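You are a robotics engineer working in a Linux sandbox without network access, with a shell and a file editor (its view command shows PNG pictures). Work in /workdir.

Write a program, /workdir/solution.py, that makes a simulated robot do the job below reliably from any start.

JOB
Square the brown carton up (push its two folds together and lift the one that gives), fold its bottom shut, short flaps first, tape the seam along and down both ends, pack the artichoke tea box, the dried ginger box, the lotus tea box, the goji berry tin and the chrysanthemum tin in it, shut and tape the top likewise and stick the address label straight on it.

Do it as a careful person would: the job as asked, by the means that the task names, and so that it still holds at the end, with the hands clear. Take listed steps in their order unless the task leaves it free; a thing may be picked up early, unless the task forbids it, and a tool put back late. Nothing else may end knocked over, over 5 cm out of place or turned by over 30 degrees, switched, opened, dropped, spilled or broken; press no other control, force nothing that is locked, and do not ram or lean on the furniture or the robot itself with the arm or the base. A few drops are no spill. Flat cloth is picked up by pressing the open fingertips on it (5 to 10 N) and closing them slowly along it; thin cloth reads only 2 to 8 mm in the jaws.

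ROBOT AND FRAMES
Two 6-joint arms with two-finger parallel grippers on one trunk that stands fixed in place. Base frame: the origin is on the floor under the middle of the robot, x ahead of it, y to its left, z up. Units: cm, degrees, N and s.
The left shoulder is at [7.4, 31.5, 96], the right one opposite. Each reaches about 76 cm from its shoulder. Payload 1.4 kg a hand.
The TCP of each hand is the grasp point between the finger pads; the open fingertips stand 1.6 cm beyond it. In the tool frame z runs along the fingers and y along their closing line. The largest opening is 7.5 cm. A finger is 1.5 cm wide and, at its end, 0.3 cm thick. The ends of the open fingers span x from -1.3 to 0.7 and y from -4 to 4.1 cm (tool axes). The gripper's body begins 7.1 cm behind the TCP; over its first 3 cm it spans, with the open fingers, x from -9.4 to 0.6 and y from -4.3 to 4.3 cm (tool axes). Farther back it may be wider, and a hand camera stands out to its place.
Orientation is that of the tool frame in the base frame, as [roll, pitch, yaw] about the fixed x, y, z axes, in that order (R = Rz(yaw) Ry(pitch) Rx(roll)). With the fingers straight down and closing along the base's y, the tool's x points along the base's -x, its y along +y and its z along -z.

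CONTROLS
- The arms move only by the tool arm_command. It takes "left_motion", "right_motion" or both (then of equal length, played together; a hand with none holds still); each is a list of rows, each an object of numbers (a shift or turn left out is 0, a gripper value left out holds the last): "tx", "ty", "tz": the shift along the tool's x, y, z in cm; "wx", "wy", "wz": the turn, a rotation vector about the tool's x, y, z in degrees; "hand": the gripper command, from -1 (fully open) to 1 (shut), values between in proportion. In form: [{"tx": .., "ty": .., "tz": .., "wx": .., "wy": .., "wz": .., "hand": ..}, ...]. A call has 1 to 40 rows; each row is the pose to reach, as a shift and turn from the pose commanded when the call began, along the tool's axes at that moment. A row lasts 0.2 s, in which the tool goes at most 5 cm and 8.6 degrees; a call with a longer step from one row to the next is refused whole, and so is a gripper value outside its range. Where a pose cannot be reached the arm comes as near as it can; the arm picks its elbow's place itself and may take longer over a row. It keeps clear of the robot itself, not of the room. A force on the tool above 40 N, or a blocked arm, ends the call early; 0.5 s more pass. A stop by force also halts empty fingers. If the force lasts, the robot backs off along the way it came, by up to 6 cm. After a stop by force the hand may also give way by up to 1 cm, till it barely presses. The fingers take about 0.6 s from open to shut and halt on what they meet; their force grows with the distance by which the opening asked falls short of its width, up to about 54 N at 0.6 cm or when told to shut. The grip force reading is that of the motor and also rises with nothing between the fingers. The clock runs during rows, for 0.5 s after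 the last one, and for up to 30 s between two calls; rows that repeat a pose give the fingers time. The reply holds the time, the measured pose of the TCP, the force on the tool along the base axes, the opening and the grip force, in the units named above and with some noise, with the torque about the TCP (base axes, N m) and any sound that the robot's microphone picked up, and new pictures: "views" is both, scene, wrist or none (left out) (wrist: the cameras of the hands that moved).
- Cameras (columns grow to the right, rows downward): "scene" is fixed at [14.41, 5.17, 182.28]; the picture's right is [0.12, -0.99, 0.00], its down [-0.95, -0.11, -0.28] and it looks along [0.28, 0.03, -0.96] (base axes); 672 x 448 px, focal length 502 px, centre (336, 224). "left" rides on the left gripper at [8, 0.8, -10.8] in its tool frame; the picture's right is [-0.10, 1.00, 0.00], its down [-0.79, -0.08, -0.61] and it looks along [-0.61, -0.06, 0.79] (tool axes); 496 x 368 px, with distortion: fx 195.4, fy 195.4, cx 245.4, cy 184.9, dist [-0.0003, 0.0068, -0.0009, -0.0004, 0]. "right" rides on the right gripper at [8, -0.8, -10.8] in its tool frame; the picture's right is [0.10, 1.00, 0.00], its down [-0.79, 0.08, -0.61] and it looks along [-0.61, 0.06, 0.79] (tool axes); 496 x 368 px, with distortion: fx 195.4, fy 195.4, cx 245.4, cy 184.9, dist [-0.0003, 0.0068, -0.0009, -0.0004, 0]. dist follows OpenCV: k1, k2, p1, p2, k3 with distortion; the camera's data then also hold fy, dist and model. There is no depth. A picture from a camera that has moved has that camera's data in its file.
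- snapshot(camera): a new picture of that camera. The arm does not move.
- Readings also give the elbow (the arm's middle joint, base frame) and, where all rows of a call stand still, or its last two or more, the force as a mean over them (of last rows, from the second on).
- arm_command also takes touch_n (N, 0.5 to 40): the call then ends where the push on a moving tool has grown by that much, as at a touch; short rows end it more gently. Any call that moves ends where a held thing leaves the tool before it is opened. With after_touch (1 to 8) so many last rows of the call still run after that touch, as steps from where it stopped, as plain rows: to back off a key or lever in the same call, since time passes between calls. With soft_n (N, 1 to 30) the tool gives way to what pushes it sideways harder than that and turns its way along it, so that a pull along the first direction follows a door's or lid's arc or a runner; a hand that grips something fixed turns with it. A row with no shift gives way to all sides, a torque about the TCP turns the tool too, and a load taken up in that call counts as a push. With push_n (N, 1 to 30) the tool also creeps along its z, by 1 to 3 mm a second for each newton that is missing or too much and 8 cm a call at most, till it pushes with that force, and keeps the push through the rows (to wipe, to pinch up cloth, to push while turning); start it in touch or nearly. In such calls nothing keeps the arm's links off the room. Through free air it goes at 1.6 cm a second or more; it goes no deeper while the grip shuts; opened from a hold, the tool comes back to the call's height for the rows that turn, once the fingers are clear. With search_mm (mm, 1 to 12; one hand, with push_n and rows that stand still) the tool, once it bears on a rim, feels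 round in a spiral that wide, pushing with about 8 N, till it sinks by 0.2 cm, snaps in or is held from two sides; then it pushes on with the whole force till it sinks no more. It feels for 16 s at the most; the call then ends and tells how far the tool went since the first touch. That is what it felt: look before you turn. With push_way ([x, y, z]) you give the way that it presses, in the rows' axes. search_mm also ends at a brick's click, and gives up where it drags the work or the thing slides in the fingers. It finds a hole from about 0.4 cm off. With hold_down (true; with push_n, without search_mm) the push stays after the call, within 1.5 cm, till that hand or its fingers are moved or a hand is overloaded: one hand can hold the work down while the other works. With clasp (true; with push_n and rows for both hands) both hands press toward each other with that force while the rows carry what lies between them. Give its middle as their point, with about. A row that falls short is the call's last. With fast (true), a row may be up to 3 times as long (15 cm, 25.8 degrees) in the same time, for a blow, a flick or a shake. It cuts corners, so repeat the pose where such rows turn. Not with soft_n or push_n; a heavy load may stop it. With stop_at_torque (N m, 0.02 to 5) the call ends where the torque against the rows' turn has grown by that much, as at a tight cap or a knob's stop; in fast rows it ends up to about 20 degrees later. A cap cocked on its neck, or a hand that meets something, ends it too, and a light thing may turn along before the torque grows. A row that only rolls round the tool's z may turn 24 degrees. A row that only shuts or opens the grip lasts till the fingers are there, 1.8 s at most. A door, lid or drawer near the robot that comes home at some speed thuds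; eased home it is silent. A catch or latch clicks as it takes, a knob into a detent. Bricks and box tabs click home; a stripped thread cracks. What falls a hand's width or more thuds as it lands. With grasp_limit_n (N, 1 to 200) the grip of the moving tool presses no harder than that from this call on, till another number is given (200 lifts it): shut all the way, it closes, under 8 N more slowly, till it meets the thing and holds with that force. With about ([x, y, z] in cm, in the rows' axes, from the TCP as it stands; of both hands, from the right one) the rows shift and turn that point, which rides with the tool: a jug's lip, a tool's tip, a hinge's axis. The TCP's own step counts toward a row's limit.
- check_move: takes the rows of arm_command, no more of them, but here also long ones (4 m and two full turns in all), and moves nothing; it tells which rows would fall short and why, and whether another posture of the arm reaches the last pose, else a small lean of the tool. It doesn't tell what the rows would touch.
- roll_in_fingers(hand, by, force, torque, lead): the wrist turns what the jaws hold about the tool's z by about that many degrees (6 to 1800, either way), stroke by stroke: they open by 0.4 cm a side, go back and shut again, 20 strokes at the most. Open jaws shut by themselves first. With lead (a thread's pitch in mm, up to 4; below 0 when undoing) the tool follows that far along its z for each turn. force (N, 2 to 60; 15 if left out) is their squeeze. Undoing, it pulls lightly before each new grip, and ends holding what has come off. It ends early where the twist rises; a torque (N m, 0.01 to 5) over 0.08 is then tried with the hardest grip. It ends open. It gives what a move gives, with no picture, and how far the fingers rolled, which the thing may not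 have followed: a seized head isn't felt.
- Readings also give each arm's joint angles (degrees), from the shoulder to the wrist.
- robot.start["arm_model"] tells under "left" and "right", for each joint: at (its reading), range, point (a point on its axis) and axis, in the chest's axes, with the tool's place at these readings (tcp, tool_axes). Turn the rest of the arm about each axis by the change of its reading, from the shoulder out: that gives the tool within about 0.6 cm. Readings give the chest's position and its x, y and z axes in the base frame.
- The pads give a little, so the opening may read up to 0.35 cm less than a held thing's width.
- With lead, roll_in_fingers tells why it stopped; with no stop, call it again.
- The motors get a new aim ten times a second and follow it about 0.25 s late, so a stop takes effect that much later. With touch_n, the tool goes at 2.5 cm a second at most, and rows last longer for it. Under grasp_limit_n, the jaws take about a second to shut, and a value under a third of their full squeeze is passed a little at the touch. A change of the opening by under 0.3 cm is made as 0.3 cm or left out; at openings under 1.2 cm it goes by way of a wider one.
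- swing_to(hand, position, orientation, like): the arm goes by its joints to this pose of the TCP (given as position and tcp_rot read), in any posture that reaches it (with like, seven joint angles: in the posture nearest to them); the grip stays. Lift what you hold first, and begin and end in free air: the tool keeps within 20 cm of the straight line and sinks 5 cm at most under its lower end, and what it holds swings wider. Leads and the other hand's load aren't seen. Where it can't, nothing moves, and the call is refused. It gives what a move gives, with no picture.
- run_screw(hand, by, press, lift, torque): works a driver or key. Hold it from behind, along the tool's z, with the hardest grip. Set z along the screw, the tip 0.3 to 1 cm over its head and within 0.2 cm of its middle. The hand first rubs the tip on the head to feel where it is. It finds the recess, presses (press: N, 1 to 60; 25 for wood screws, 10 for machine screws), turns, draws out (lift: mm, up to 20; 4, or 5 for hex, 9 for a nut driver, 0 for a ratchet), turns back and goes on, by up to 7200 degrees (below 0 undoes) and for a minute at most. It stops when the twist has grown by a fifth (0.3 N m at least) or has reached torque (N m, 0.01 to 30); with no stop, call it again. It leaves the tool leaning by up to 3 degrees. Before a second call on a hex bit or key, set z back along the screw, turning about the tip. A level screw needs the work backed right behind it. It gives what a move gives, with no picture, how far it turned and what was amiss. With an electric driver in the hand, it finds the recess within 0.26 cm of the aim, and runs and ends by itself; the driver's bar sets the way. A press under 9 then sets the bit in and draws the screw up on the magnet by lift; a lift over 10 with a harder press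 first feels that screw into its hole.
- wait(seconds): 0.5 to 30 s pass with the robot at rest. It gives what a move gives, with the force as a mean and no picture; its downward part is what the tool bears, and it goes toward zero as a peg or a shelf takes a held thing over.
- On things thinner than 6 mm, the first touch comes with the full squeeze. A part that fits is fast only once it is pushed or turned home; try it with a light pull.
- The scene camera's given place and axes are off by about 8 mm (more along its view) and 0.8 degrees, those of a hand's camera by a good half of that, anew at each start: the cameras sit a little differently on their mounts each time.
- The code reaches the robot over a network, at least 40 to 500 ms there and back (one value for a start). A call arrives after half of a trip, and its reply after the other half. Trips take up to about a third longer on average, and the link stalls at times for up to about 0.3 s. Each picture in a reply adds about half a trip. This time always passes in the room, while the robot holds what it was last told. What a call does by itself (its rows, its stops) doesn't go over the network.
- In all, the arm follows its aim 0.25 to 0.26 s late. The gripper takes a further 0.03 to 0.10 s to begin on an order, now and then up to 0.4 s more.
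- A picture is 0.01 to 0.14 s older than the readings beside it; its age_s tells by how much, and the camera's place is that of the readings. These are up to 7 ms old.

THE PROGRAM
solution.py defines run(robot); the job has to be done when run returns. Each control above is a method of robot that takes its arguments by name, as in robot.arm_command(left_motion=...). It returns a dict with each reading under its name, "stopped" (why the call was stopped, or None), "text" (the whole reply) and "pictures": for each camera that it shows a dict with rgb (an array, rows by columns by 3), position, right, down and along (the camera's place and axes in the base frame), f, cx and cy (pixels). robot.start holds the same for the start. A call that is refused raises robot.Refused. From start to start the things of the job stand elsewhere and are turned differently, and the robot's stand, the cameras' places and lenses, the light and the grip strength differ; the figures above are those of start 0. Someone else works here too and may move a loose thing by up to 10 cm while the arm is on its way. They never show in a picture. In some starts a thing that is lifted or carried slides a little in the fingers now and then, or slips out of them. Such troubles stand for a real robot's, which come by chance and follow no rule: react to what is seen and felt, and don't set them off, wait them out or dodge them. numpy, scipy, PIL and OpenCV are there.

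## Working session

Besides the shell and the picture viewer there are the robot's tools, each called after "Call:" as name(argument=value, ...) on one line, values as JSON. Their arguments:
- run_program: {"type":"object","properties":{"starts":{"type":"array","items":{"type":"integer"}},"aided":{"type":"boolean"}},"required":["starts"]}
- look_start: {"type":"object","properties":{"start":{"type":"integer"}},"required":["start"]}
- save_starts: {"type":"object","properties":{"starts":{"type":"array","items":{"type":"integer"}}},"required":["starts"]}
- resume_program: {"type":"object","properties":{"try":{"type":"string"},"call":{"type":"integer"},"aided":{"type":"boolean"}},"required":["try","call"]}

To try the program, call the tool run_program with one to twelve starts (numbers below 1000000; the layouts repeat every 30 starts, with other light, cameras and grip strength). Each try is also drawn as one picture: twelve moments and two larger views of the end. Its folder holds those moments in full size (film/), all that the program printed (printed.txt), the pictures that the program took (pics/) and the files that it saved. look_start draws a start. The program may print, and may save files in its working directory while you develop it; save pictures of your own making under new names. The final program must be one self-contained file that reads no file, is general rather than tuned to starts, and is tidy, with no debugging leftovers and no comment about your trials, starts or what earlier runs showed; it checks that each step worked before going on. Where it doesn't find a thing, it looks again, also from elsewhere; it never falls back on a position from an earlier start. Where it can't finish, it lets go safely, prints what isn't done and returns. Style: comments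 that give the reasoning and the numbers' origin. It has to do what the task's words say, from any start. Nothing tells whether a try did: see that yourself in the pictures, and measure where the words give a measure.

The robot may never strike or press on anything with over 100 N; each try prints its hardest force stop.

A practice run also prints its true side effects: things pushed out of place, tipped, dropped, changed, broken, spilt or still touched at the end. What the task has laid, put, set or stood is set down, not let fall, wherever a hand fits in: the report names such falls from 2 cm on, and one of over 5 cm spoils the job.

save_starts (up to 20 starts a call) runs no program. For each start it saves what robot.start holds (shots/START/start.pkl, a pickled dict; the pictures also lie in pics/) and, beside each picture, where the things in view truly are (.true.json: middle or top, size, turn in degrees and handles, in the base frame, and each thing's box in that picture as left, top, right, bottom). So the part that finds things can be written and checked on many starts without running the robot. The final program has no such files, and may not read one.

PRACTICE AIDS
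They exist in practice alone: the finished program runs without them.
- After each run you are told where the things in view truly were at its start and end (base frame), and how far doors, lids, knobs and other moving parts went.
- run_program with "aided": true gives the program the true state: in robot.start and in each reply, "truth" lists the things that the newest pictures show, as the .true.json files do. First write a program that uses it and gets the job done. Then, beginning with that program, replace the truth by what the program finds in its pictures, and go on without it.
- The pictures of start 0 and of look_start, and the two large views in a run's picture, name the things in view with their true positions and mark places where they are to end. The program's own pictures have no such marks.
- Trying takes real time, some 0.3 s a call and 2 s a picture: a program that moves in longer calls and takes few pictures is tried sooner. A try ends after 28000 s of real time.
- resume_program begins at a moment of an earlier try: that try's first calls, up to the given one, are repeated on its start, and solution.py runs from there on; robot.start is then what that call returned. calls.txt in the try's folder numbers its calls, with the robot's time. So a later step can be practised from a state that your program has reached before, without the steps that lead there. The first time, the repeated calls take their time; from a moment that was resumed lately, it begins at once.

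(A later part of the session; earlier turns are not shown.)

Call:
run_program(starts=[29,27,26,12], aided=true)

```text
start 29: the program ran to its end; ended at 35 s after 30 calls; force stops 0; side effects: hp box back is still touched; picture: runs/007_start29/film.png
truly, at the start (base frame, cm): brown carton middle [46.8, 1.0, 74.2], turned -90.0 degrees; artichoke tea box middle [65.0, 31.5, 76.8], turned -90.0 degrees; brown carton inside top [42.3, 1.0, 81.8], turned -90.0 degrees; dried ginger box middle [57.6, 31.5, 76.8], turned -90.0 degrees; lotus tea box middle [50.2, 31.5, 76.8], turned -90.0 degrees; goji berry tin middle [62.8, 20.7, 76.8], turned -90.0 degrees; chrysanthemum tin middle [52.8, 20.7, 76.8], turned -90.0 degrees; address label middle [57.7, -31.5, 81.5], turned -90.0 degrees; brown carton right bottom flap middle [38.3, -17.5, 74.4], turned to -0.0 degrees (shut 90.0, open 0.0); brown carton back bottom flap middle [37.9, -14.0, 75.1], turned to 0.0 degrees (shut 90.0, open 0.0); label feeder middle [60.3, -31.5, 77.7], turned -90.0 degrees; red tape gun middle [39.3, 29.0, 76.9], turned -90.0 degrees; brown carton back wall middle [46.8, -14.0, 75.1], turned to 178.0 degrees (shut 90.0, open 0.0); water cooler cool paddle middle [64.3, 59.5, 80.1], turned to -0.0 degrees (shut 0.0, open 22.0); water cooler cold paddle middle [64.3, 70.5, 80.1], turned to -0.0 degrees (shut 0.0, open 22.0); brown carton back top flap middle [55.7, -14.0, 75.1], turned to 0.0 degrees (shut 90.0, open 0.0)
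truly, at the end (base frame, cm): artichoke tea box middle [65.0, 31.5, 76.8], turned -90.0 degrees; brown carton inside top [42.5, 0.7, 82.2], turned -91.0 degrees; dried ginger box middle [57.6, 31.5, 76.8], turned -90.0 degrees; lotus tea box middle [50.2, 31.5, 76.8], turned -90.0 degrees; goji berry tin middle [62.8, 20.7, 76.8], turned -90.0 degrees; chrysanthemum tin middle [52.8, 20.7, 76.8], turned -90.0 degrees; address label middle [57.7, -31.5, 81.5], turned -90.0 degrees; brown carton right wall middle [46.7, -17.6, 74.2], turned to 2.0 degrees (shut 90.0, open 0.0); brown carton right bottom flap middle [38.2, -17.4, 74.2], turned to 0.0 degrees (shut 90.0, open 0.0); brown carton back wall middle [46.7, -14.1, 74.9], turned to 178.0 degrees (shut 90.0, open 0.0); brown carton back bottom flap middle [37.8, -13.9, 74.9], turned to 0.0 degrees (shut 90.0, open 0.0); brown carton back top flap middle [55.6, -14.2, 74.9], turned to 0.0 degrees (shut 90.0, open 0.0); label feeder middle [60.3, -31.5, 77.7], turned -90.0 degrees; brown carton left wall middle [47.0, 4.4, 75.3], turned to 2.0 degrees (shut 90.0, open 0.0); brown carton front bottom flap middle [38.1, 1.1, 74.6], turned to 0.0 degrees (shut 90.0, open 0.0); brown carton left top flap middle [55.5, 4.3, 75.3], turned to 0.0 degrees (shut 90.0, open 0.0)
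truly, parts that move: brown carton right bottom flap turns from 90 (shut) to 0 (open) degrees: -0 at the start, -0 to -0 on the way, 0 at the end; brown carton back bottom flap turns from 90 (shut) to 0 (open) degrees: 0 at the start, 0 to 0 on the way, 0 at the end; brown carton back wall turns from 90 (shut) to 0 (open) degrees: 178 at the start, 178 to 178 on the way, 178 at the end; water cooler cool paddle turns from 0 (shut) to 22 (open) degrees: -0 at the start, -0 to -0 on the way, -0 at the end; water cooler cold paddle turns from 0 (shut) to 22 (open) degrees: -0 at the start, -0 to -0 on the way, -0 at the end; brown carton back top flap turns from 90 (shut) to 0 (open) degrees: 0 at the start, 0 to 0 on the way, 0 at the end; brown carton left bottom flap turns from 90 (shut) to 0 (open) degrees: 0 at the start, 0 to 0 on the way, 0 at the end; brown carton left wall turns from 90 (shut) to 0 (open) degrees: 2 at the start, 2 to 2 on the way, 2 at the end

start 27: the program ran to its end; ended at 24 s after 33 calls; force stops 0; side effects: none; picture: runs/007_start27/film.png
truly, at the start (base frame, cm): brown carton middle [46.8, 1.0, 74.2], turned -90.0 degrees; artichoke tea box middle [65.0, 31.5, 76.8], turned -90.0 degrees; brown carton inside top [42.3, 1.0, 81.8], turned -90.0 degrees; dried ginger box middle [57.6, 31.5, 76.8], turned -90.0 degrees; lotus tea box middle [50.2, 31.5, 76.8], turned -90.0 degrees; goji berry tin middle [62.8, 20.7, 76.8], turned -90.0 degrees; chrysanthemum tin middle [52.8, 20.7, 76.8], turned -90.0 degrees; address label middle [57.7, -31.5, 81.5], turned -90.0 degrees; brown carton back bottom flap middle [37.9, -14.0, 75.1], turned to 0.0 degrees (shut 90.0, open 0.0); brown carton front bottom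 flap middle [37.9, 1.0, 74.2], turned to 0.0 degrees (shut 90.0, open 0.0); brown carton back wall middle [46.8, -14.0, 75.1], turned to 178.0 degrees (shut 90.0, open 0.0); brown carton left bottom flap middle [38.3, 4.5, 74.8], turned to 0.0 degrees (shut 90.0, open 0.0); brown carton left wall middle [46.8, 4.5, 74.8], turned to 2.0 degrees (shut 90.0, open 0.0); brown carton back top flap middle [55.7, -14.0, 75.1], turned to 0.0 degrees (shut 90.0, open 0.0); brown carton front top flap middle [55.7, 1.0, 74.2], turned to 0.0 degrees (shut 90.0, open 0.0); brown carton left top flap middle [55.3, 4.5, 74.8], turned to 0.0 degrees (shut 90.0, open 0.0)
truly, at the end (base frame, cm): brown carton middle [46.8, 1.0, 74.2], turned -90.0 degrees; artichoke tea box middle [65.0, 31.5, 76.8], turned -90.0 degrees; brown carton inside top [42.3, 1.0, 81.8], turned -90.0 degrees; dried ginger box middle [57.6, 31.5, 76.8], turned -90.0 degrees; lotus tea box middle [50.2, 31.5, 76.8], turned -90.0 degrees; goji berry tin middle [62.8, 20.7, 76.8], turned -90.0 degrees; chrysanthemum tin middle [52.8, 20.7, 76.8], turned -90.0 degrees; address label middle [57.7, -31.5, 81.5], turned -90.0 degrees; brown carton left wall middle [46.8, 4.5, 74.8], turned to 2.0 degrees (shut 90.0, open 0.0); brown carton left bottom flap middle [38.3, 4.5, 74.8], turned to 0.0 degrees (shut 90.0, open 0.0); brown carton front bottom flap middle [37.9, 1.0, 74.2], turned to 0.0 degrees (shut 90.0, open 0.0); brown carton left top flap middle [55.3, 4.5, 74.8], turned to 0.0 degrees (shut 90.0, open 0.0); brown carton front top flap middle [55.7, 1.0, 74.2], turned to 0.0 degrees (shut 90.0, open 0.0); brown carton back wall middle [46.8, -14.0, 75.1], turned to 178.0 degrees (shut 90.0, open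 0.0); brown carton back bottom flap middle [37.9, -14.0, 75.1], turned to 0.0 degrees (shut 90.0, open 0.0); brown carton right bottom flap middle [38.3, -17.5, 74.4], turned to -0.0 degrees (shut 90.0, open 0.0)
truly, parts that move: brown carton back bottom flap turns from 90 (shut) to 0 (open) degrees: 0 at the start, 0 to 0 on the way, 0 at the end; brown carton front bottom flap turns from 90 (shut) to 0 (open) degrees: 0 at the start, 0 to 0 on the way, 0 at the end; brown carton back wall turns from 90 (shut) to 0 (open) degrees: 178 at the start, 178 to 178 on the way, 178 at the end; brown carton left bottom flap turns from 90 (shut) to 0 (open) degrees: 0 at the start, 0 to 0 on the way, 0 at the end; brown carton left wall turns from 90 (shut) to 0 (open) degrees: 2 at the start, 2 to 2 on the way, 2 at the end; brown carton back top flap turns from 90 (shut) to 0 (open) degrees: 0 at the start, 0 to 0 on the way, 0 at the end; brown carton front top flap turns from 90 (shut) to 0 (open) degrees: 0 at the start, 0 to 0 on the way, 0 at the end; brown carton left top flap turns from 90 (shut) to 0 (open) degrees: 0 at the start, 0 to 0 on the way, 0 at the end

start 26: the program ran to its end; ended at 59 s after 31 calls; force stops 0; side effects: none; picture: runs/007_start26/film.png
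truly, at the start (base frame, cm): brown carton middle [46.8, 1.0, 74.2], turned -90.0 degrees; artichoke tea box middle [65.0, 31.5, 76.8], turned -90.0 degrees; brown carton inside top [42.3, 1.0, 81.8], turned -90.0 degrees; dried ginger box middle [57.6, 31.5, 76.8], turned -90.0 degrees; lotus tea box middle [50.2, 31.5, 76.8], turned -90.0 degrees; goji berry tin middle [62.8, 20.7, 76.8], turned -90.0 degrees; chrysanthemum tin middle [52.8, 20.7, 76.8], turned -90.0 degrees; address label middle [57.7, -31.5, 81.5], turned -90.0 degrees; brown carton front bottom flap middle [37.9, 1.0, 74.2], turned to 0.0 degrees (shut 90.0, open 0.0); brown carton left bottom flap middle [38.3, 4.5, 74.8], turned to 0.0 degrees (shut 90.0, open 0.0); brown carton back bottom flap middle [37.9, -14.0, 75.1], turned to 0.0 degrees (shut 90.0, open 0.0); brown carton left wall middle [46.8, 4.5, 74.8], turned to 2.0 degrees (shut 90.0, open 0.0); brown carton back wall middle [46.8, -14.0, 75.1], turned to 178.0 degrees (shut 90.0, open 0.0); brown carton left top flap middle [55.3, 4.5, 74.8], turned to 0.0 degrees (shut 90.0, open 0.0); brown carton front top flap middle [55.7, 1.0, 74.2], turned to 0.0 degrees (shut 90.0, open 0.0); brown carton back top flap middle [55.7, -14.0, 75.1], turned to 0.0 degrees (shut 90.0, open 0.0)
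truly, at the end (base frame, cm): brown carton middle [46.8, 0.3, 74.2], turned -91.0 degrees; artichoke tea box middle [65.0, 31.5, 76.8], turned -90.0 degrees; brown carton inside top [42.4, 0.4, 81.8], turned -91.0 degrees; dried ginger box middle [57.6, 31.5, 76.8], turned -90.0 degrees; lotus tea box middle [50.2, 31.5, 76.8], turned -90.0 degrees; goji berry tin middle [62.8, 20.7, 76.8], turned -90.0 degrees; chrysanthemum tin middle [52.8, 20.7, 76.8], turned -90.0 degrees; address label middle [57.7, -31.5, 81.5], turned -90.0 degrees; brown carton right wall middle [46.6, -17.9, 76.2], turned to 15.4 degrees (shut 90.0, open 0.0); brown carton left bottom flap middle [38.4, 4.3, 76.5], turned to 0.1 degrees (shut 90.0, open 0.0); brown carton back wall middle [46.6, -14.1, 78.6], turned to 164.6 degrees (shut 90.0, open 0.0); brown carton right bottom flap middle [38.1, -17.8, 76.2], turned to -0.0 degrees (shut 90.0, open 0.0); brown carton front bottom flap middle [38.0, 0.5, 74.2], turned to 0.0 degrees (shut 90.0, open 0.0); brown carton back bottom flap middle [37.7, -14.0, 78.6], turned to -0.0 degrees (shut 90.0, open 0.0); brown carton back top flap middle [55.5, -14.2, 78.6], turned to -0.0 degrees (shut 90.0, open 0.0); label feeder middle [60.3, -31.5, 77.7], turned -90.0 degrees
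truly, parts that move: brown carton front bottom flap turns from 90 (shut) to 0 (open) degrees: 0 at the start, 0 to 0.1 on the way, 0 at the end; brown carton left bottom flap turns from 90 (shut) to 0 (open) degrees: 0 at the start, 0 to 0.1 on the way, 0.1 at the end; brown carton back bottom flap turns from 90 (shut) to 0 (open) degrees: 0 at the start, 0 to 0 on the way, -0 at the end; brown carton left wall turns from 90 (shut) to 0 (open) degrees: 2 at the start, 2 to 71.9 on the way, 21.6 at the end; brown carton back wall turns from 90 (shut) to 0 (open) degrees: 178 at the start, 108.1 to 178 on the way, 164.6 at the end; brown carton left top flap turns from 90 (shut) to 0 (open) degrees: 0 at the start, 0 to 0.1 on the way, 0.1 at the end; brown carton front top flap turns from 90 (shut) to 0 (open) degrees: 0 at the start, 0 to 0.3 on the way, 0.3 at the end; brown carton back top flap turns from 90 (shut) to 0 (open) degrees: 0 at the start, 0 to 0 on the way, -0 at the end

start 12: the program crashed; ended at 2 s after 2 calls; force stops 0; side effects: none; picture: runs/007_start12/film.png
truly, at the start (base frame, cm): brown carton middle [46.8, 1.1, 74.2], turned -90.0 degrees; artichoke tea box middle [65.0, 31.5, 76.8], turned -90.0 degrees; brown carton inside top [42.3, 1.1, 81.8], turned -90.0 degrees; dried ginger box middle [57.6, 31.5, 76.8], turned -90.0 degrees; lotus tea box middle [50.2, 31.5, 76.8], turned -90.0 degrees; goji berry tin middle [62.8, 20.7, 76.8], turned -90.0 degrees; chrysanthemum tin middle [52.8, 20.7, 76.8], turned -90.0 degrees; address label middle [57.6, -30.8, 81.5], turned -84.0 degrees; brown carton front bottom flap middle [37.9, 1.1, 74.2], turned to 0.0 degrees (shut 90.0, open 0.0); brown carton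 left bottom flap middle [38.3, 4.6, 74.8], turned to 0.0 degrees (shut 90.0, open 0.0); brown carton back bottom flap middle [37.9, -13.9, 75.1], turned to 0.0 degrees (shut 90.0, open 0.0); brown carton left wall middle [46.7, 4.6, 74.8], turned to 2.0 degrees (shut 90.0, open 0.0); brown carton back wall middle [46.8, -13.9, 75.1], turned to 178.0 degrees (shut 90.0, open 0.0); red tape gun middle [39.3, 29.0, 76.9], turned -90.0 degrees; brown carton left top flap middle [55.2, 4.6, 74.8], turned to 0.0 degrees (shut 90.0, open 0.0); brown carton front top flap middle [55.6, 1.1, 74.2], turned to 0.0 degrees (shut 90.0, open 0.0)
truly, at the end (base frame, cm): brown carton middle [46.8, 1.1, 74.2], turned -90.0 degrees; artichoke tea box middle [65.0, 31.5, 76.8], turned -90.0 degrees; brown carton inside top [42.3, 1.1, 81.8], turned -90.0 degrees; dried ginger box middle [57.6, 31.5, 76.8], turned -90.0 degrees; lotus tea box middle [50.2, 31.5, 76.8], turned -90.0 degrees; goji berry tin middle [62.8, 20.7, 76.8], turned -90.0 degrees; chrysanthemum tin middle [52.8, 20.7, 76.8], turned -90.0 degrees; address label middle [57.6, -30.8, 81.5], turned -84.0 degrees; brown carton front bottom flap middle [37.9, 1.1, 74.2], turned to 0.0 degrees (shut 90.0, open 0.0); brown carton left bottom flap middle [38.3, 4.6, 74.8], turned to 0.0 degrees (shut 90.0, open 0.0); brown carton back bottom flap middle [37.9, -13.9, 75.1], turned to 0.0 degrees (shut 90.0, open 0.0); brown carton left wall middle [46.7, 4.6, 74.8], turned to 2.0 degrees (shut 90.0, open 0.0); brown carton back wall middle [46.8, -13.9, 75.1], turned to 178.0 degrees (shut 90.0, open 0.0); red tape gun middle [39.3, 29.0, 76.9], turned -90.0 degrees; brown carton left top flap middle [55.2, 4.6,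 74.8], turned to 0.0 degrees (shut 90.0, open 0.0); brown carton front top flap middle [55.6, 1.1, 74.2], turned to 0.0 degrees (shut 90.0, open 0.0)
truly, parts that move: brown carton front bottom flap turns from 90 (shut) to 0 (open) degrees: 0 at the start, 0 to 0 on the way, 0 at the end; brown carton left bottom flap turns from 90 (shut) to 0 (open) degrees: 0 at the start, 0 to 0 on the way, 0 at the end; brown carton back bottom flap turns from 90 (shut) to 0 (open) degrees: 0 at the start, 0 to 0 on the way, 0 at the end; brown carton left wall turns from 90 (shut) to 0 (open) degrees: 2 at the start, 2 to 2 on the way, 2 at the end; brown carton back wall turns from 90 (shut) to 0 (open) degrees: 178 at the start, 178 to 178 on the way, 178 at the end; brown carton left top flap turns from 90 (shut) to 0 (open) degrees: 0 at the start, 0 to 0 on the way, 0 at the end; brown carton front top flap turns from 90 (shut) to 0 (open) degrees: 0 at the start, 0 to 0 on the way, 0 at the end
Traceback (most recent call last):
  File "solution.py", line 239, in run
    [EB, EC, EA, ED][V](x)
    ~~~~~~~~~~~~~~~~~~~^^^
  File "solution.py", line 223, in ED
    x.swing('right', E - 8 * d + [0, 0, 6], R); x.go(right=(E - 5 * d, R), v=10); x.show('pre'); x.snap('right')
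    ~~~~~~~^^^^^^^^^^^^^^^^^^^^^^^^^^^^^^^^^^^
  File "solution.py", line 79, in swing
    s.call('swing_to', hand=h, position=list(map(float, p)), orientation=to_rpy(R).tolist())
    ~~~~~~^^^^^^^^^^^^^^^^^^^^^^^^^^^^^^^^^^^^^^^^^^^^^^^^^^^^^^^^^^^^^^^^^^^^^^^^^^^^^^^^^^
  File "solution.py", line 72, in call
    r = getattr(s.robot, name)(**kw); s.n += 1; s.take(r)
Refused: it found no way there; nothing moved
```

```bash
cd /workdir; cat > lg.sh <<'E'
#!/bin/bash
# compact log
awk '/^     [CGL]/{$1=""; printf " #%s", $0; next}{printf "\n%s",$0}' $1/log.txt | sed 's/ w0.00//g; s/ t[0-9.]* r[0-9]* / /; s/stopped in row/row/; s/  */ /g' | grep -v "stops so far" | cut -c1-${2:-220}; echo
E
chmod +x lg.sh; r=$(ls -d runs/* | tail -1 | cut -c1-8); ./lg.sh ${r}_start26 | tail -n +7; ./lg.sh ${r}_start29
```

```text
13 f22 |l [44.6 12.1 76.2] e[ 1.8 7.9 -4.7] a20.4 F[ 1 20 -1] |r [ 44.4 -25.4 77.8] e[ 3.7 -6.4 -2.9] a19.2 F[ 0 -19 0] # ([47.0, 1.3, 74.8], -91.0, 3) lw=2 rw=2 lbf=0 rbf=-0 bw=178 fbf=0 ltf=0 bbf=0
14 f26 |l [44.3 12. 76.2] e[ 2.2 9.2 -5.8] a24.3 F[-1 24 -1] |r [ 44.6 -25. 78.3] e[ 4.8 -7.2 -3.1] a22.6 F[ 2 -26 0] # ([46.9, 1.4, 74.2], -90.0, 0) lw=11 rw=11 lbf=-0 rbf=-0 bw=169 fbf=0 ltf=-0
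15 th35 |l [44.5 12.9 75.9] e[-0.2 1.6 -0.8] a3.6 F[-3 3 1] |r [ 44.6 -23.6 84.6] e[ 0.5 -1.4 -0.6] a3.1 F[ 3 -6 -2] # ([46.9, 1.4, 74.7], -91.0, 3) lw=29 rw=29 lbf=-0 rbf=-0 bw=151 ltf=-0 fbf=0
16 th55 |l [44.5 13. 75.9] e[-0.2 1.6 -0.8] a3.7 F[-2 3 0] |r [ 44.7 -19.4 88.4] e[ 0.6 -1. -0.5] a2.7 F[ 3 -4 -2] # ([46.9, 1.3, 74.4], -91.0, 1) lw=54 lbf=-0 rw=54 rbf=-0 bw=126 ltf=-0 fbf=0
17 th70 |l [44.5 12.9 75.9] e[-0.2 1.6 -0.8] a3.6 F[-2 2 -1] |r [ 44.4 -15.6 90.2] e[ 0.2 -0.6 -0.6] a1.6 F[ 0 -2 0] # ([46.7, 1.2, 74.3], -92.0, 1) lw=72 lbf=-0 rw=72 rbf=-0 bw=108 ltf=-0 fbf=0
18 rel |l [44.2 12.2 76.1] e[-0.5 0.9 -0.6] a2.5 F[-1 1 0] |r [ 44.7 -27.4 85.4] e[-0. 0.2 -0. ] a0.5 F[-3 2 0] # ([46.7, 0.7, 74.2], -90.0, 0) lw=21 lbf=-0 rw=21 ltf=-0 fbf=0 rbf=-0 bw=159
19 rel |l [45. 11.2 89.7] e[ 0.1 0.1 -0.2] a0.2 F[ 5 -1 0] |r [ 44.7 -27.4 85.4] e[-0. 0.2 -0. ] a0.4 F[-1 1 0] # ([46.8, 0.4, 74.2], -91.0, 0) rw=22 lw=22 rbf=-0 bw=158 lbf=0 bbf=-0 ltf=0 btf=-0
 >> ["left hand out of reach, approached as far as the arm can: row 10 (row 10: the arm would meet the robot's body; short by 1.5 cm and 3.0 degrees)"]
20 pin0 |l [28.7 2.8 84.6] e[-5.5 8.4 8.3] a23.0 F[1 2 2] |r [ 44.7 -27.4 85.4] e[-0. 0.2 -0. ] a0.5 F[0 1 1] # ([46.8, 0.4, 74.2], -91.0, 0) lbf=0 rw=22 fbf=0 rbf=-0 bw=158 bbf=-0 btf=-0
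 >> ["left hand out of reach, approached as far as the arm can: row 1 (row 1: the arm would meet the robot's body; short by 0.8 cm and 2.0 degrees)"]
21 pin |l [28.7 2.7 84.6] e[-2.8 5.4 14. ] a22.3 F[1 2 6] |r [ 44.7 -27.4 85.4] e[-0. 0.2 -0. ] a0.5 F[0 0 0] # ([46.8, 0.4, 74.2], -91.0, 0) lbf=0 rw=22 fbf=0 rbf=-0 bw=158 bbf=-0 btf=-0
24 to90 |l [28.7 2.7 84.7] e[-2.8 5.4 14.1] a22.3 F[-1 0 2] |r [ 46.2 -11. 89.4] e[0. 0.1 0.2] a0.7 F[-6 -2 -1] # ([46.8, 0.4, 74.2], -91.0, 0) bw=158 lbf=0 bbf=-0 btf=-0 fbf=0 rw=22 rbf=-0 lw=22
25 back |l [28.7 2.7 84.7] e[-2.8 5.4 14.1] a22.3 F[0 1 0] |r [ 46.2 -25. 83.1] e[0. 0. 0.1] a0.7 F[0 1 0] # ([46.8, 0.4, 74.2], -91.0, 0) rw=22 lbf=0 bw=158 rbf=-0 fbf=0 bbf=-0 btf=-0
26 to120 |l [28.7 2.7 84.7] e[-2.8 5.4 14.1] a22.3 F[-1 1 2] |r [46.3 -3.6 87.6] e[0.1 0.1 0. ] a0.3 F[-6 -6 -2] # ([46.8, 0.4, 74.2], -91.0, 0) lbf=0 bw=158 lw=22 fbf=0 bbf=-0 btf=-0 ltf=0 ftf=0
27 back |l [28.7 2.6 84.7] e[-2.8 5.4 14.1] a22.3 F[0 1 1] |r [ 46.2 -24.9 83. ] e[ 0. 0.1 -0. ] a0.7 F[-3 2 0] # ([46.8, 0.4, 74.2], -91.0, 0) rw=22 bw=158 lbf=0 rbf=-0 fbf=0 bbf=-0 btf=-0
 >> ['right hand out of reach, approached as far as the arm can: row 19 (row 19: joint 4 at its end (1 is at the shoulder); short by 0.5 cm and 2.0 degrees)']
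28 to145 |l [28.7 2.6 84.7] e[-2.8 5.4 14.1] a22.3 F[0 1 0] |r [46.2 -1. 85.2] e[-0.1 -2.3 1.9] a11.5 F[-2 -3 1] # ([46.8, 0.4, 74.2], -91.0, 0) lw=22 lbf=0 ltf=0 bw=158 fbf=0 ftf=0 bbf=-0 btf=-0
29 back |l [28.7 2.6 84.7] e[-2.8 5.3 14.1] a22.3 F[1 2 1] |r [ 46.2 -26.5 79.9] e[-0. -1.5 -3.1] a11.2 F[-4 3 2] # ([46.8, 0.3, 74.2], -91.0, 0) rw=15 lbf=0 bw=165 rbf=-0 fbf=0 bbf=-0 btf=-0 # ([46.8, 0.3, 74.2], -91.0,
MARK 31 {'left': [[31.473421804164516, -2.714705642977213, 70.60666632012921], [[-0.5945600350629779, 0.06386883921757142, 0.8015105339812512], [0.14026803147633718, 0.9897933743020523, 0.02517847361360162], [-0.79172169


3 at |l [37.7 32.7 76.8] e[0.1 0.1 0.2] a0.2 F[1 0 4] w7.50 |r [ 29.1 -41.6 95.4] e[ 0. -0. 0.] a0.0 F[-1 0 1] w7.50 # [39.3, 29.0, 76.9] -90.0 0 [[37.6, 38.4, 76.9]] ['red tape gun']
4 grip |l [37.5 32.6 76.7] e[-0.1 -0. 0.1] a0.5 F[0 0 2] w2.19 |r [ 29.1 -41.6 95.4] e[ 0. -0. 0.] a0.0 F[0 0 0] w7.50 # [39.7, 29.0, 76.9] -88.0 1 [[37.6, 38.3, 77.0]] ['red tape gun']
 STOP row 5 (left hand): the held thing left the tool; the commanded pose is now the 
5 lift |l [37.4 33. 84.8] e[0. 0. 0.] a0.0 F[ 0 -1 -2] |r [ 29.1 -41.6 95.4] e[ 0. -0. 0.] a0.0 F[0 0 0] w7.50 # [38.9, 29.3, 76.9] -90.0 0 [[37.1, 38.7, 76.9]] ['red tape gun']
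9 over |l [47. -0.5 99.7] e[-0.1 0.3 -0. ] a0.4 F[-3 4 0] |r [ 42.6 -21. 76.1] e[2.6 0.6 3.1] a5.8 F[-4 0 19] # [38.9, 29.3, 76.9] -90.0 0 [[37.1, 38.7, 76.9]] ['red tape gun']
12 touch |l [46.9 -0.7 89.8] e[-0.1 0.1 0.1] a0.4 F[0 1 1] |r [ 42.6 -21. 76.1] e[2.6 0.7 3.1] a5.8 F[-4 -2 18] # [38.9, 29.3, 76.9] -90.0 0 [[37.1, 38.7, 76.9]] ['red tape gun']
z 72.12717816777985
13 press |l [46.9 -0.7 88.8] e[-0.1 0.1 0. ] a0.3 F[-1 0 1] |r [ 42.6 -21. 76.1] e[2.6 0.7 3.1] a5.8 F[-5 -1 18] # [38.9, 29.3, 76.9] -90.0 0 [[37.1, 38.7, 76.9]] ['red tape gun']
15 draw |l [47. 3.1 88.4] e[-0. -0.1 -0.4] a0.5 F[ 1 -2 -2] |r [ 42.6 -21. 76.1] e[2.6 0.7 3.1] a5.8 F[-3 -1 20] # [38.9, 29.3, 76.9] -90.0 0 [[37.1, 38.7, 76.9]] ['red tape gun'] # None rw=2 rbf=0 bw=178 bbf=0 lw=2 btf=
16 draw |l [46.9 7.1 88.5] e[-0.1 -0. -0.3] a0.6 F[ 0 -1 -1] |r [ 42.6 -21. 76.1] e[2.6 0.7 3.1] a5.8 F[-3 -2 17] # [38.9, 29.3, 76.9] -90.0 0 [[37.1, 38.7, 76.9]] ['red tape gun'] # None rw=2 rbf=0 bw=178 bbf=0 lw=2 btf
 >> ['left hand out of reach, approached as far as the arm can: row 3 (row 3: joint 4 at its end (1 is at the shoulder); short by 1.1 cm and 0.0 degrees)']
17 draw |l [47. 8.8 88.7] e[-0. -2.3 -0.1] a0.6 F[ 2 0 -5] |r [ 42.6 -21. 76.1] e[2.6 0.7 3.1] a5.8 F[-4 -1 18] # [38.9, 29.3, 76.9] -90.0 0 [[37.1, 38.7, 76.9]] ['red tape gun'] # None rw=2 rbf=0 bw=178 bbf=0 lw=2 btf=0
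20 up |l [47.1 12. 92.9] e[ 0.1 -2.1 0. ] a0.4 F[ 1 -2 -5] |r [ 42.6 -21. 76.1] e[2.6 0.7 3.1] a5.8 F[-4 -1 19] # [38.9, 29.3, 76.9] -90.0 0 [[37.1, 38.7, 76.9]] ['red tape gun']
22 tip |l [47.1 3.6 93.7] e[ 0.1 -2. 0.4] a0.7 F[-1 2 1] |r [ 42.6 -21. 76.1] e[2.6 0.7 3.1] a5.8 F[-4 0 17] # [38.9, 29.3, 76.9] -90.0 0 [[37.1, 38.7, 76.9]] ['red tape gun']
24 tip |l [47.2 -1.4 90.3] e[ 0.2 -2. 0.3] a0.5 F[-2 3 2] |r [ 42.6 -21. 76.1] e[2.6 0.7 3.1] a5.8 F[-4 0 19] # [38.9, 29.3, 76.9] -90.0 0 [[37.1, 38.7, 76.9]] ['red tape gun']
26 tip |l [47.2 -3.8 84.6] e[ 0.2 -2. 0.3] a0.7 F[-2 3 3] |r [ 42.6 -21. 76.1] e[2.6 0.7 3.1] a5.8 F[-5 -2 19] # [38.9, 29.3, 76.9] -90.0 0 [[37.1, 38.7, 76.9]] ['red tape gun']
28 away |l [47.2 0. 97.6] e[ 0.2 -2.2 -0.1] a0.6 F[ 2 -2 -2] |r [ 42.6 -21. 76.1] e[2.6 0.7 3.1] a5.8 F[-4 -2 18] # [38.9, 29.3, 76.9] -90.0 0 [[37.1, 38.7, 76.9]] ['red tape gun']
```

```bash
cd /workdir; ls; ls runs; cat src/x_base.py src/x_move.py
```

```text
__pycache__
exp
lg.sh
mk.sh
pics
runs
shots
solution.py
src
start0
tmp
003_start0
004_start29
005_start12
005_start26
005_start27
005_start29
006_start12
006_start26
006_start27
006_start29
007_start12
007_start26
007_start27
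007_start29
import json, math, time
import numpy as np
import cv2
from scipy.spatial.transform import Rotation as Rot

def unit(v):
    v = np.asarray(v, float); return v / np.linalg.norm(v)
def rotv(v): return Rot.from_rotvec(np.radians(np.asarray(v, float))).as_matrix()
def rvec(R): return np.degrees(Rot.from_matrix(R).as_rotvec())
def rpy(a): return Rot.from_euler('xyz', a, degrees=True).as_matrix()
def to_rpy(R): return Rot.from_matrix(R).as_euler('xyz', degrees=True)
def frame(z, y=None, x=None):
    z = unit(z)
    if y is not None:
        x = unit(np.cross(y, z)); y = np.cross(z, x)
    else:
        y = unit(np.cross(z, x)); x = np.cross(y, z)
    return np.column_stack([x, y, z])
def rod(a, th):
    K = np.array([[0, -a[2], a[1]], [a[2], 0, -a[0]], [-a[1], a[0], 0]])
    return np.eye(3) + math.sin(th) * K + (1 - math.cos(th)) * K @ K
J = [0, 1, 3, 4, 5, 6]
class Kin:
    def __init__(s, start, side):
        m = start['arm_model'][side]
        s.c = np.array(start['chest position']); 
        s.at = np.array(m['at'])[J]; s.rng = np.array(m['range'])[J]
        s.pt = np.array(m['point'])[J] + s.c
        s.ax = np.array([unit(m['axis'][j]) for j in J])
        s.tcp = np.array(m['tcp']) + s.c
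        u, _, vt = np.linalg.svd(np.array(m['tool_axes']).T); s.R0 = u @ vt
    def fk(s, q, full=False):
        R = np.eye(3); t = np.zeros(3); P = []; A = []
        for i in range(6):
            P.append(R @ s.pt[i] + t); A.append(R @ s.ax[i])
            Q = rod(s.ax[i], math.radians(q[i] - s.at[i]))
            t = t + R @ (s.pt[i] - Q @ s.pt[i]); R = R @ Q
        p = R @ s.tcp + t
        if full: return p, R @ s.R0, np.array(P), np.array(A)
        return p, R @ s.R0
    def ik(s, p, R, q0, it=60):
        q = np.array(q0, float)
        for _ in range(it):
            pp, RR, P, A = s.fk(q, True)
            e = np.r_[p - pp, 20 * np.radians(rvec(R @ RR.T))]
            if np.linalg.norm(e) < 0.01: break
            Jm = np.vstack([np.cross(A, pp - P).T, 20 * A.T])
            d = np.degrees(Jm.T @ np.linalg.solve(Jm @ Jm.T + 0.5 * np.eye(6), e))
            d *= min(1, 20 / np.abs(d).max())
            q = np.clip(q + d, s.rng[:, 0], s.rng[:, 1])
        return q, np.linalg.norm(e)
_LOG = open('log.txt', 'w'); _DAT = open('dat.jsonl', 'w')
def print(*a):
    _LOG.write(' '.join(map(str, a)) + '\n'); _LOG.flush()
KP = np.array([80, 80, 80, 10, 10, 10.])
DOWN = frame([0, 0, -1], y=[0, 1, 0])
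def ori(yaw=0, pitch=0, roll=0, spin=0):
    "tool down, spun about its z, pitched forward, rolled (top toward -y for +), then yawed"
    return rotv([0, 0, yaw]) @ rotv([roll, 0, 0]) @ rotv([0, -pitch, 0]) @ DOWN @ rotv([0, 0, spin])
def tips(p, R): return np.asarray(p, float) - 1.6 * R[:, 2]
class X:
    def __init__(s, robot, start=None):
        s.robot = robot; s.r = robot.start; st = start or robot.start
        s.K = {h: Kin(st, h) for h in ('left', 'right')}
        s.cmd = {h: s.meas(h) for h in s.K}
        s.n = 0; s.T = {}; s.take(s.r); s.t0 = time.time()
    def take(s, r):
        for t in r.get('truth', []): s.T[t['name'].replace('brown carton ', '')] = t
    def meas(s, h): return np.array(s.r[h + '_position']), rpy(s.r[h + '_tcp_rot'])
    def q(s, h): return np.array(s.r[h + '_joint angles'])[J]
    def call(s, name, **kw):
        r = getattr(s.robot, name)(**kw); s.n += 1; s.take(r)
        if name != 'snapshot': s.r = r
        return r
    def snap(s, *cams):
        for c in cams: r = s.call('snapshot', camera=c)
        return r
    def swing(s, h, p, R):
        s.call('swing_to', hand=h, position=list(map(float, p)), orientation=to_rpy(R).tolist())
        s.cmd[h] = (np.array(p, float), R)
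    def go(s, left=None, right=None, v=15, w=35, grip={}, hold=0, **kw):
        W = {h: ([x] if isinstance(x, tuple) else x) for h, x in (('left', left), ('right', right)) if x is not None}
        m = max(len(x) for x in W.values()); rows = {h: [] for h in W}
        last = {h: s.cmd[h] for h in W}
        for k in range(m):
            nx = {h: W[h][min(k, len(W[h]) - 1)] for h in W}
            nx = {h: (np.asarray(a, float), last[h][1] if b is None else b) for h, (a, b) in nx.items()}
            n = max(1, *[math.ceil(max(np.linalg.norm(nx[h][0] - last[h][0]) / (v * .2), np.linalg.norm(rvec(last[h][1].T @ nx[h][1])) / (w * .2)) - 1e-6) for h in W])
            for h in W:
                d = rvec(last[h][1].T @ nx[h][1])
                rows[h] += [(last[h][0] + (nx[h][0] - last[h][0]) * i / n, last[h][1] @ rotv(d * i / n)) for i in range(1, n + 1)]
            last = nx
        for h in W: rows[h] += [rows[h][-1]] * hold
        N = len(next(iter(rows.values())))
        for a in range(0, N, 40):
            arg = {}
            for h in W:
                p0, R0 = s.cmd[h]; L = []
                for p, R in rows[h][a:a + 40]:
                    t = R0.T @ (p - p0); o = rvec(R0.T @ R)
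                    d = dict(zip(('tx', 'ty', 'tz', 'wx', 'wy', 'wz'), map(float, np.r_[t, o].round(4))))
                    if h in grip: d['hand'] = float(grip[h])
                    L.append(d)
                arg[h + '_motion'] = L
            r = s.call('arm_command', **arg, **kw)
            for h in W: s.cmd[h] = rows[h][a:a + 40][-1]
            extra = [l for l in r['text'].split('\n') if not l.startswith(('left_', 'right_', 'chest', 'clock', 'left joints', 'right joints'))]
            extra = [l for l in extra if not l.startswith('stopped')]
            if extra: print('   >>', extra)
            if r['stopped']:
                print('   STOP', r['stopped'][:90])
                for h in W: s.cmd[h] = s.meas(h)
                return r['stopped']
    def load(s, h, pose, F):
        p, R = pose; q, e = s.K[h].ik(p, R, s.q(h)); p0, R0, P, A = s.K[h].fk(q, True)
        tau = np.cross(A, (p0 + 1.6 * R0[:, 2] - P) / 100) @ np.asarray(F, float)
        p1, R1 = s.K[h].fk(q + np.degrees(tau / KP))
        return p + p1 - p0, R1 @ R0.T @ R
    def grip(s, h, g, n=2, **kw):
        return s.go(**{h: s.cmd[h]}, grip={h: g}, hold=n - 1, **kw)
    def show(s, tag='', hands=('left', 'right')):
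        _DAT.write(json.dumps(dict(n=s.n, tag=tag, cmd={h: [s.cmd[h][0].tolist(), s.cmd[h][1].tolist()] for h in s.cmd}, r={k: v for k, v in s.r.items() if k not in ('pictures', 'text', 'arm_model')})) + '\n'); _DAT.flush()
        o = '%d t%.1f r%.0f %s' % (s.n, s.r['clock'], time.time() - s.t0, tag)
        for h in hands:
            p, R = s.meas(h)
            o += ' |%s %s e%s a%.1f F%s w%.2f' % (h[0], p.round(1), (p - s.cmd[h][0]).round(1), np.linalg.norm(rvec(R @ s.cmd[h][1].T)), np.round(s.r[h + '_wrist_force']).astype(int), s.r[h + '_width'])
        print(o)
    def carton(s):
        T = {t['name'].replace('brown carton ', ''): t for t in s.r.get('truth', [])}
        c = T.get('brown carton')
        print('     C', c and (c['centre'], c['yaw'], c['tilt']), ' '.join('%s=%.0f' % (''.join(w[0] for w in n.split()), t['now']) for n, t in T.items() if 'now' in t and 'water' not in n))
np.set_printoptions(suppress=True, linewidth=200)
```

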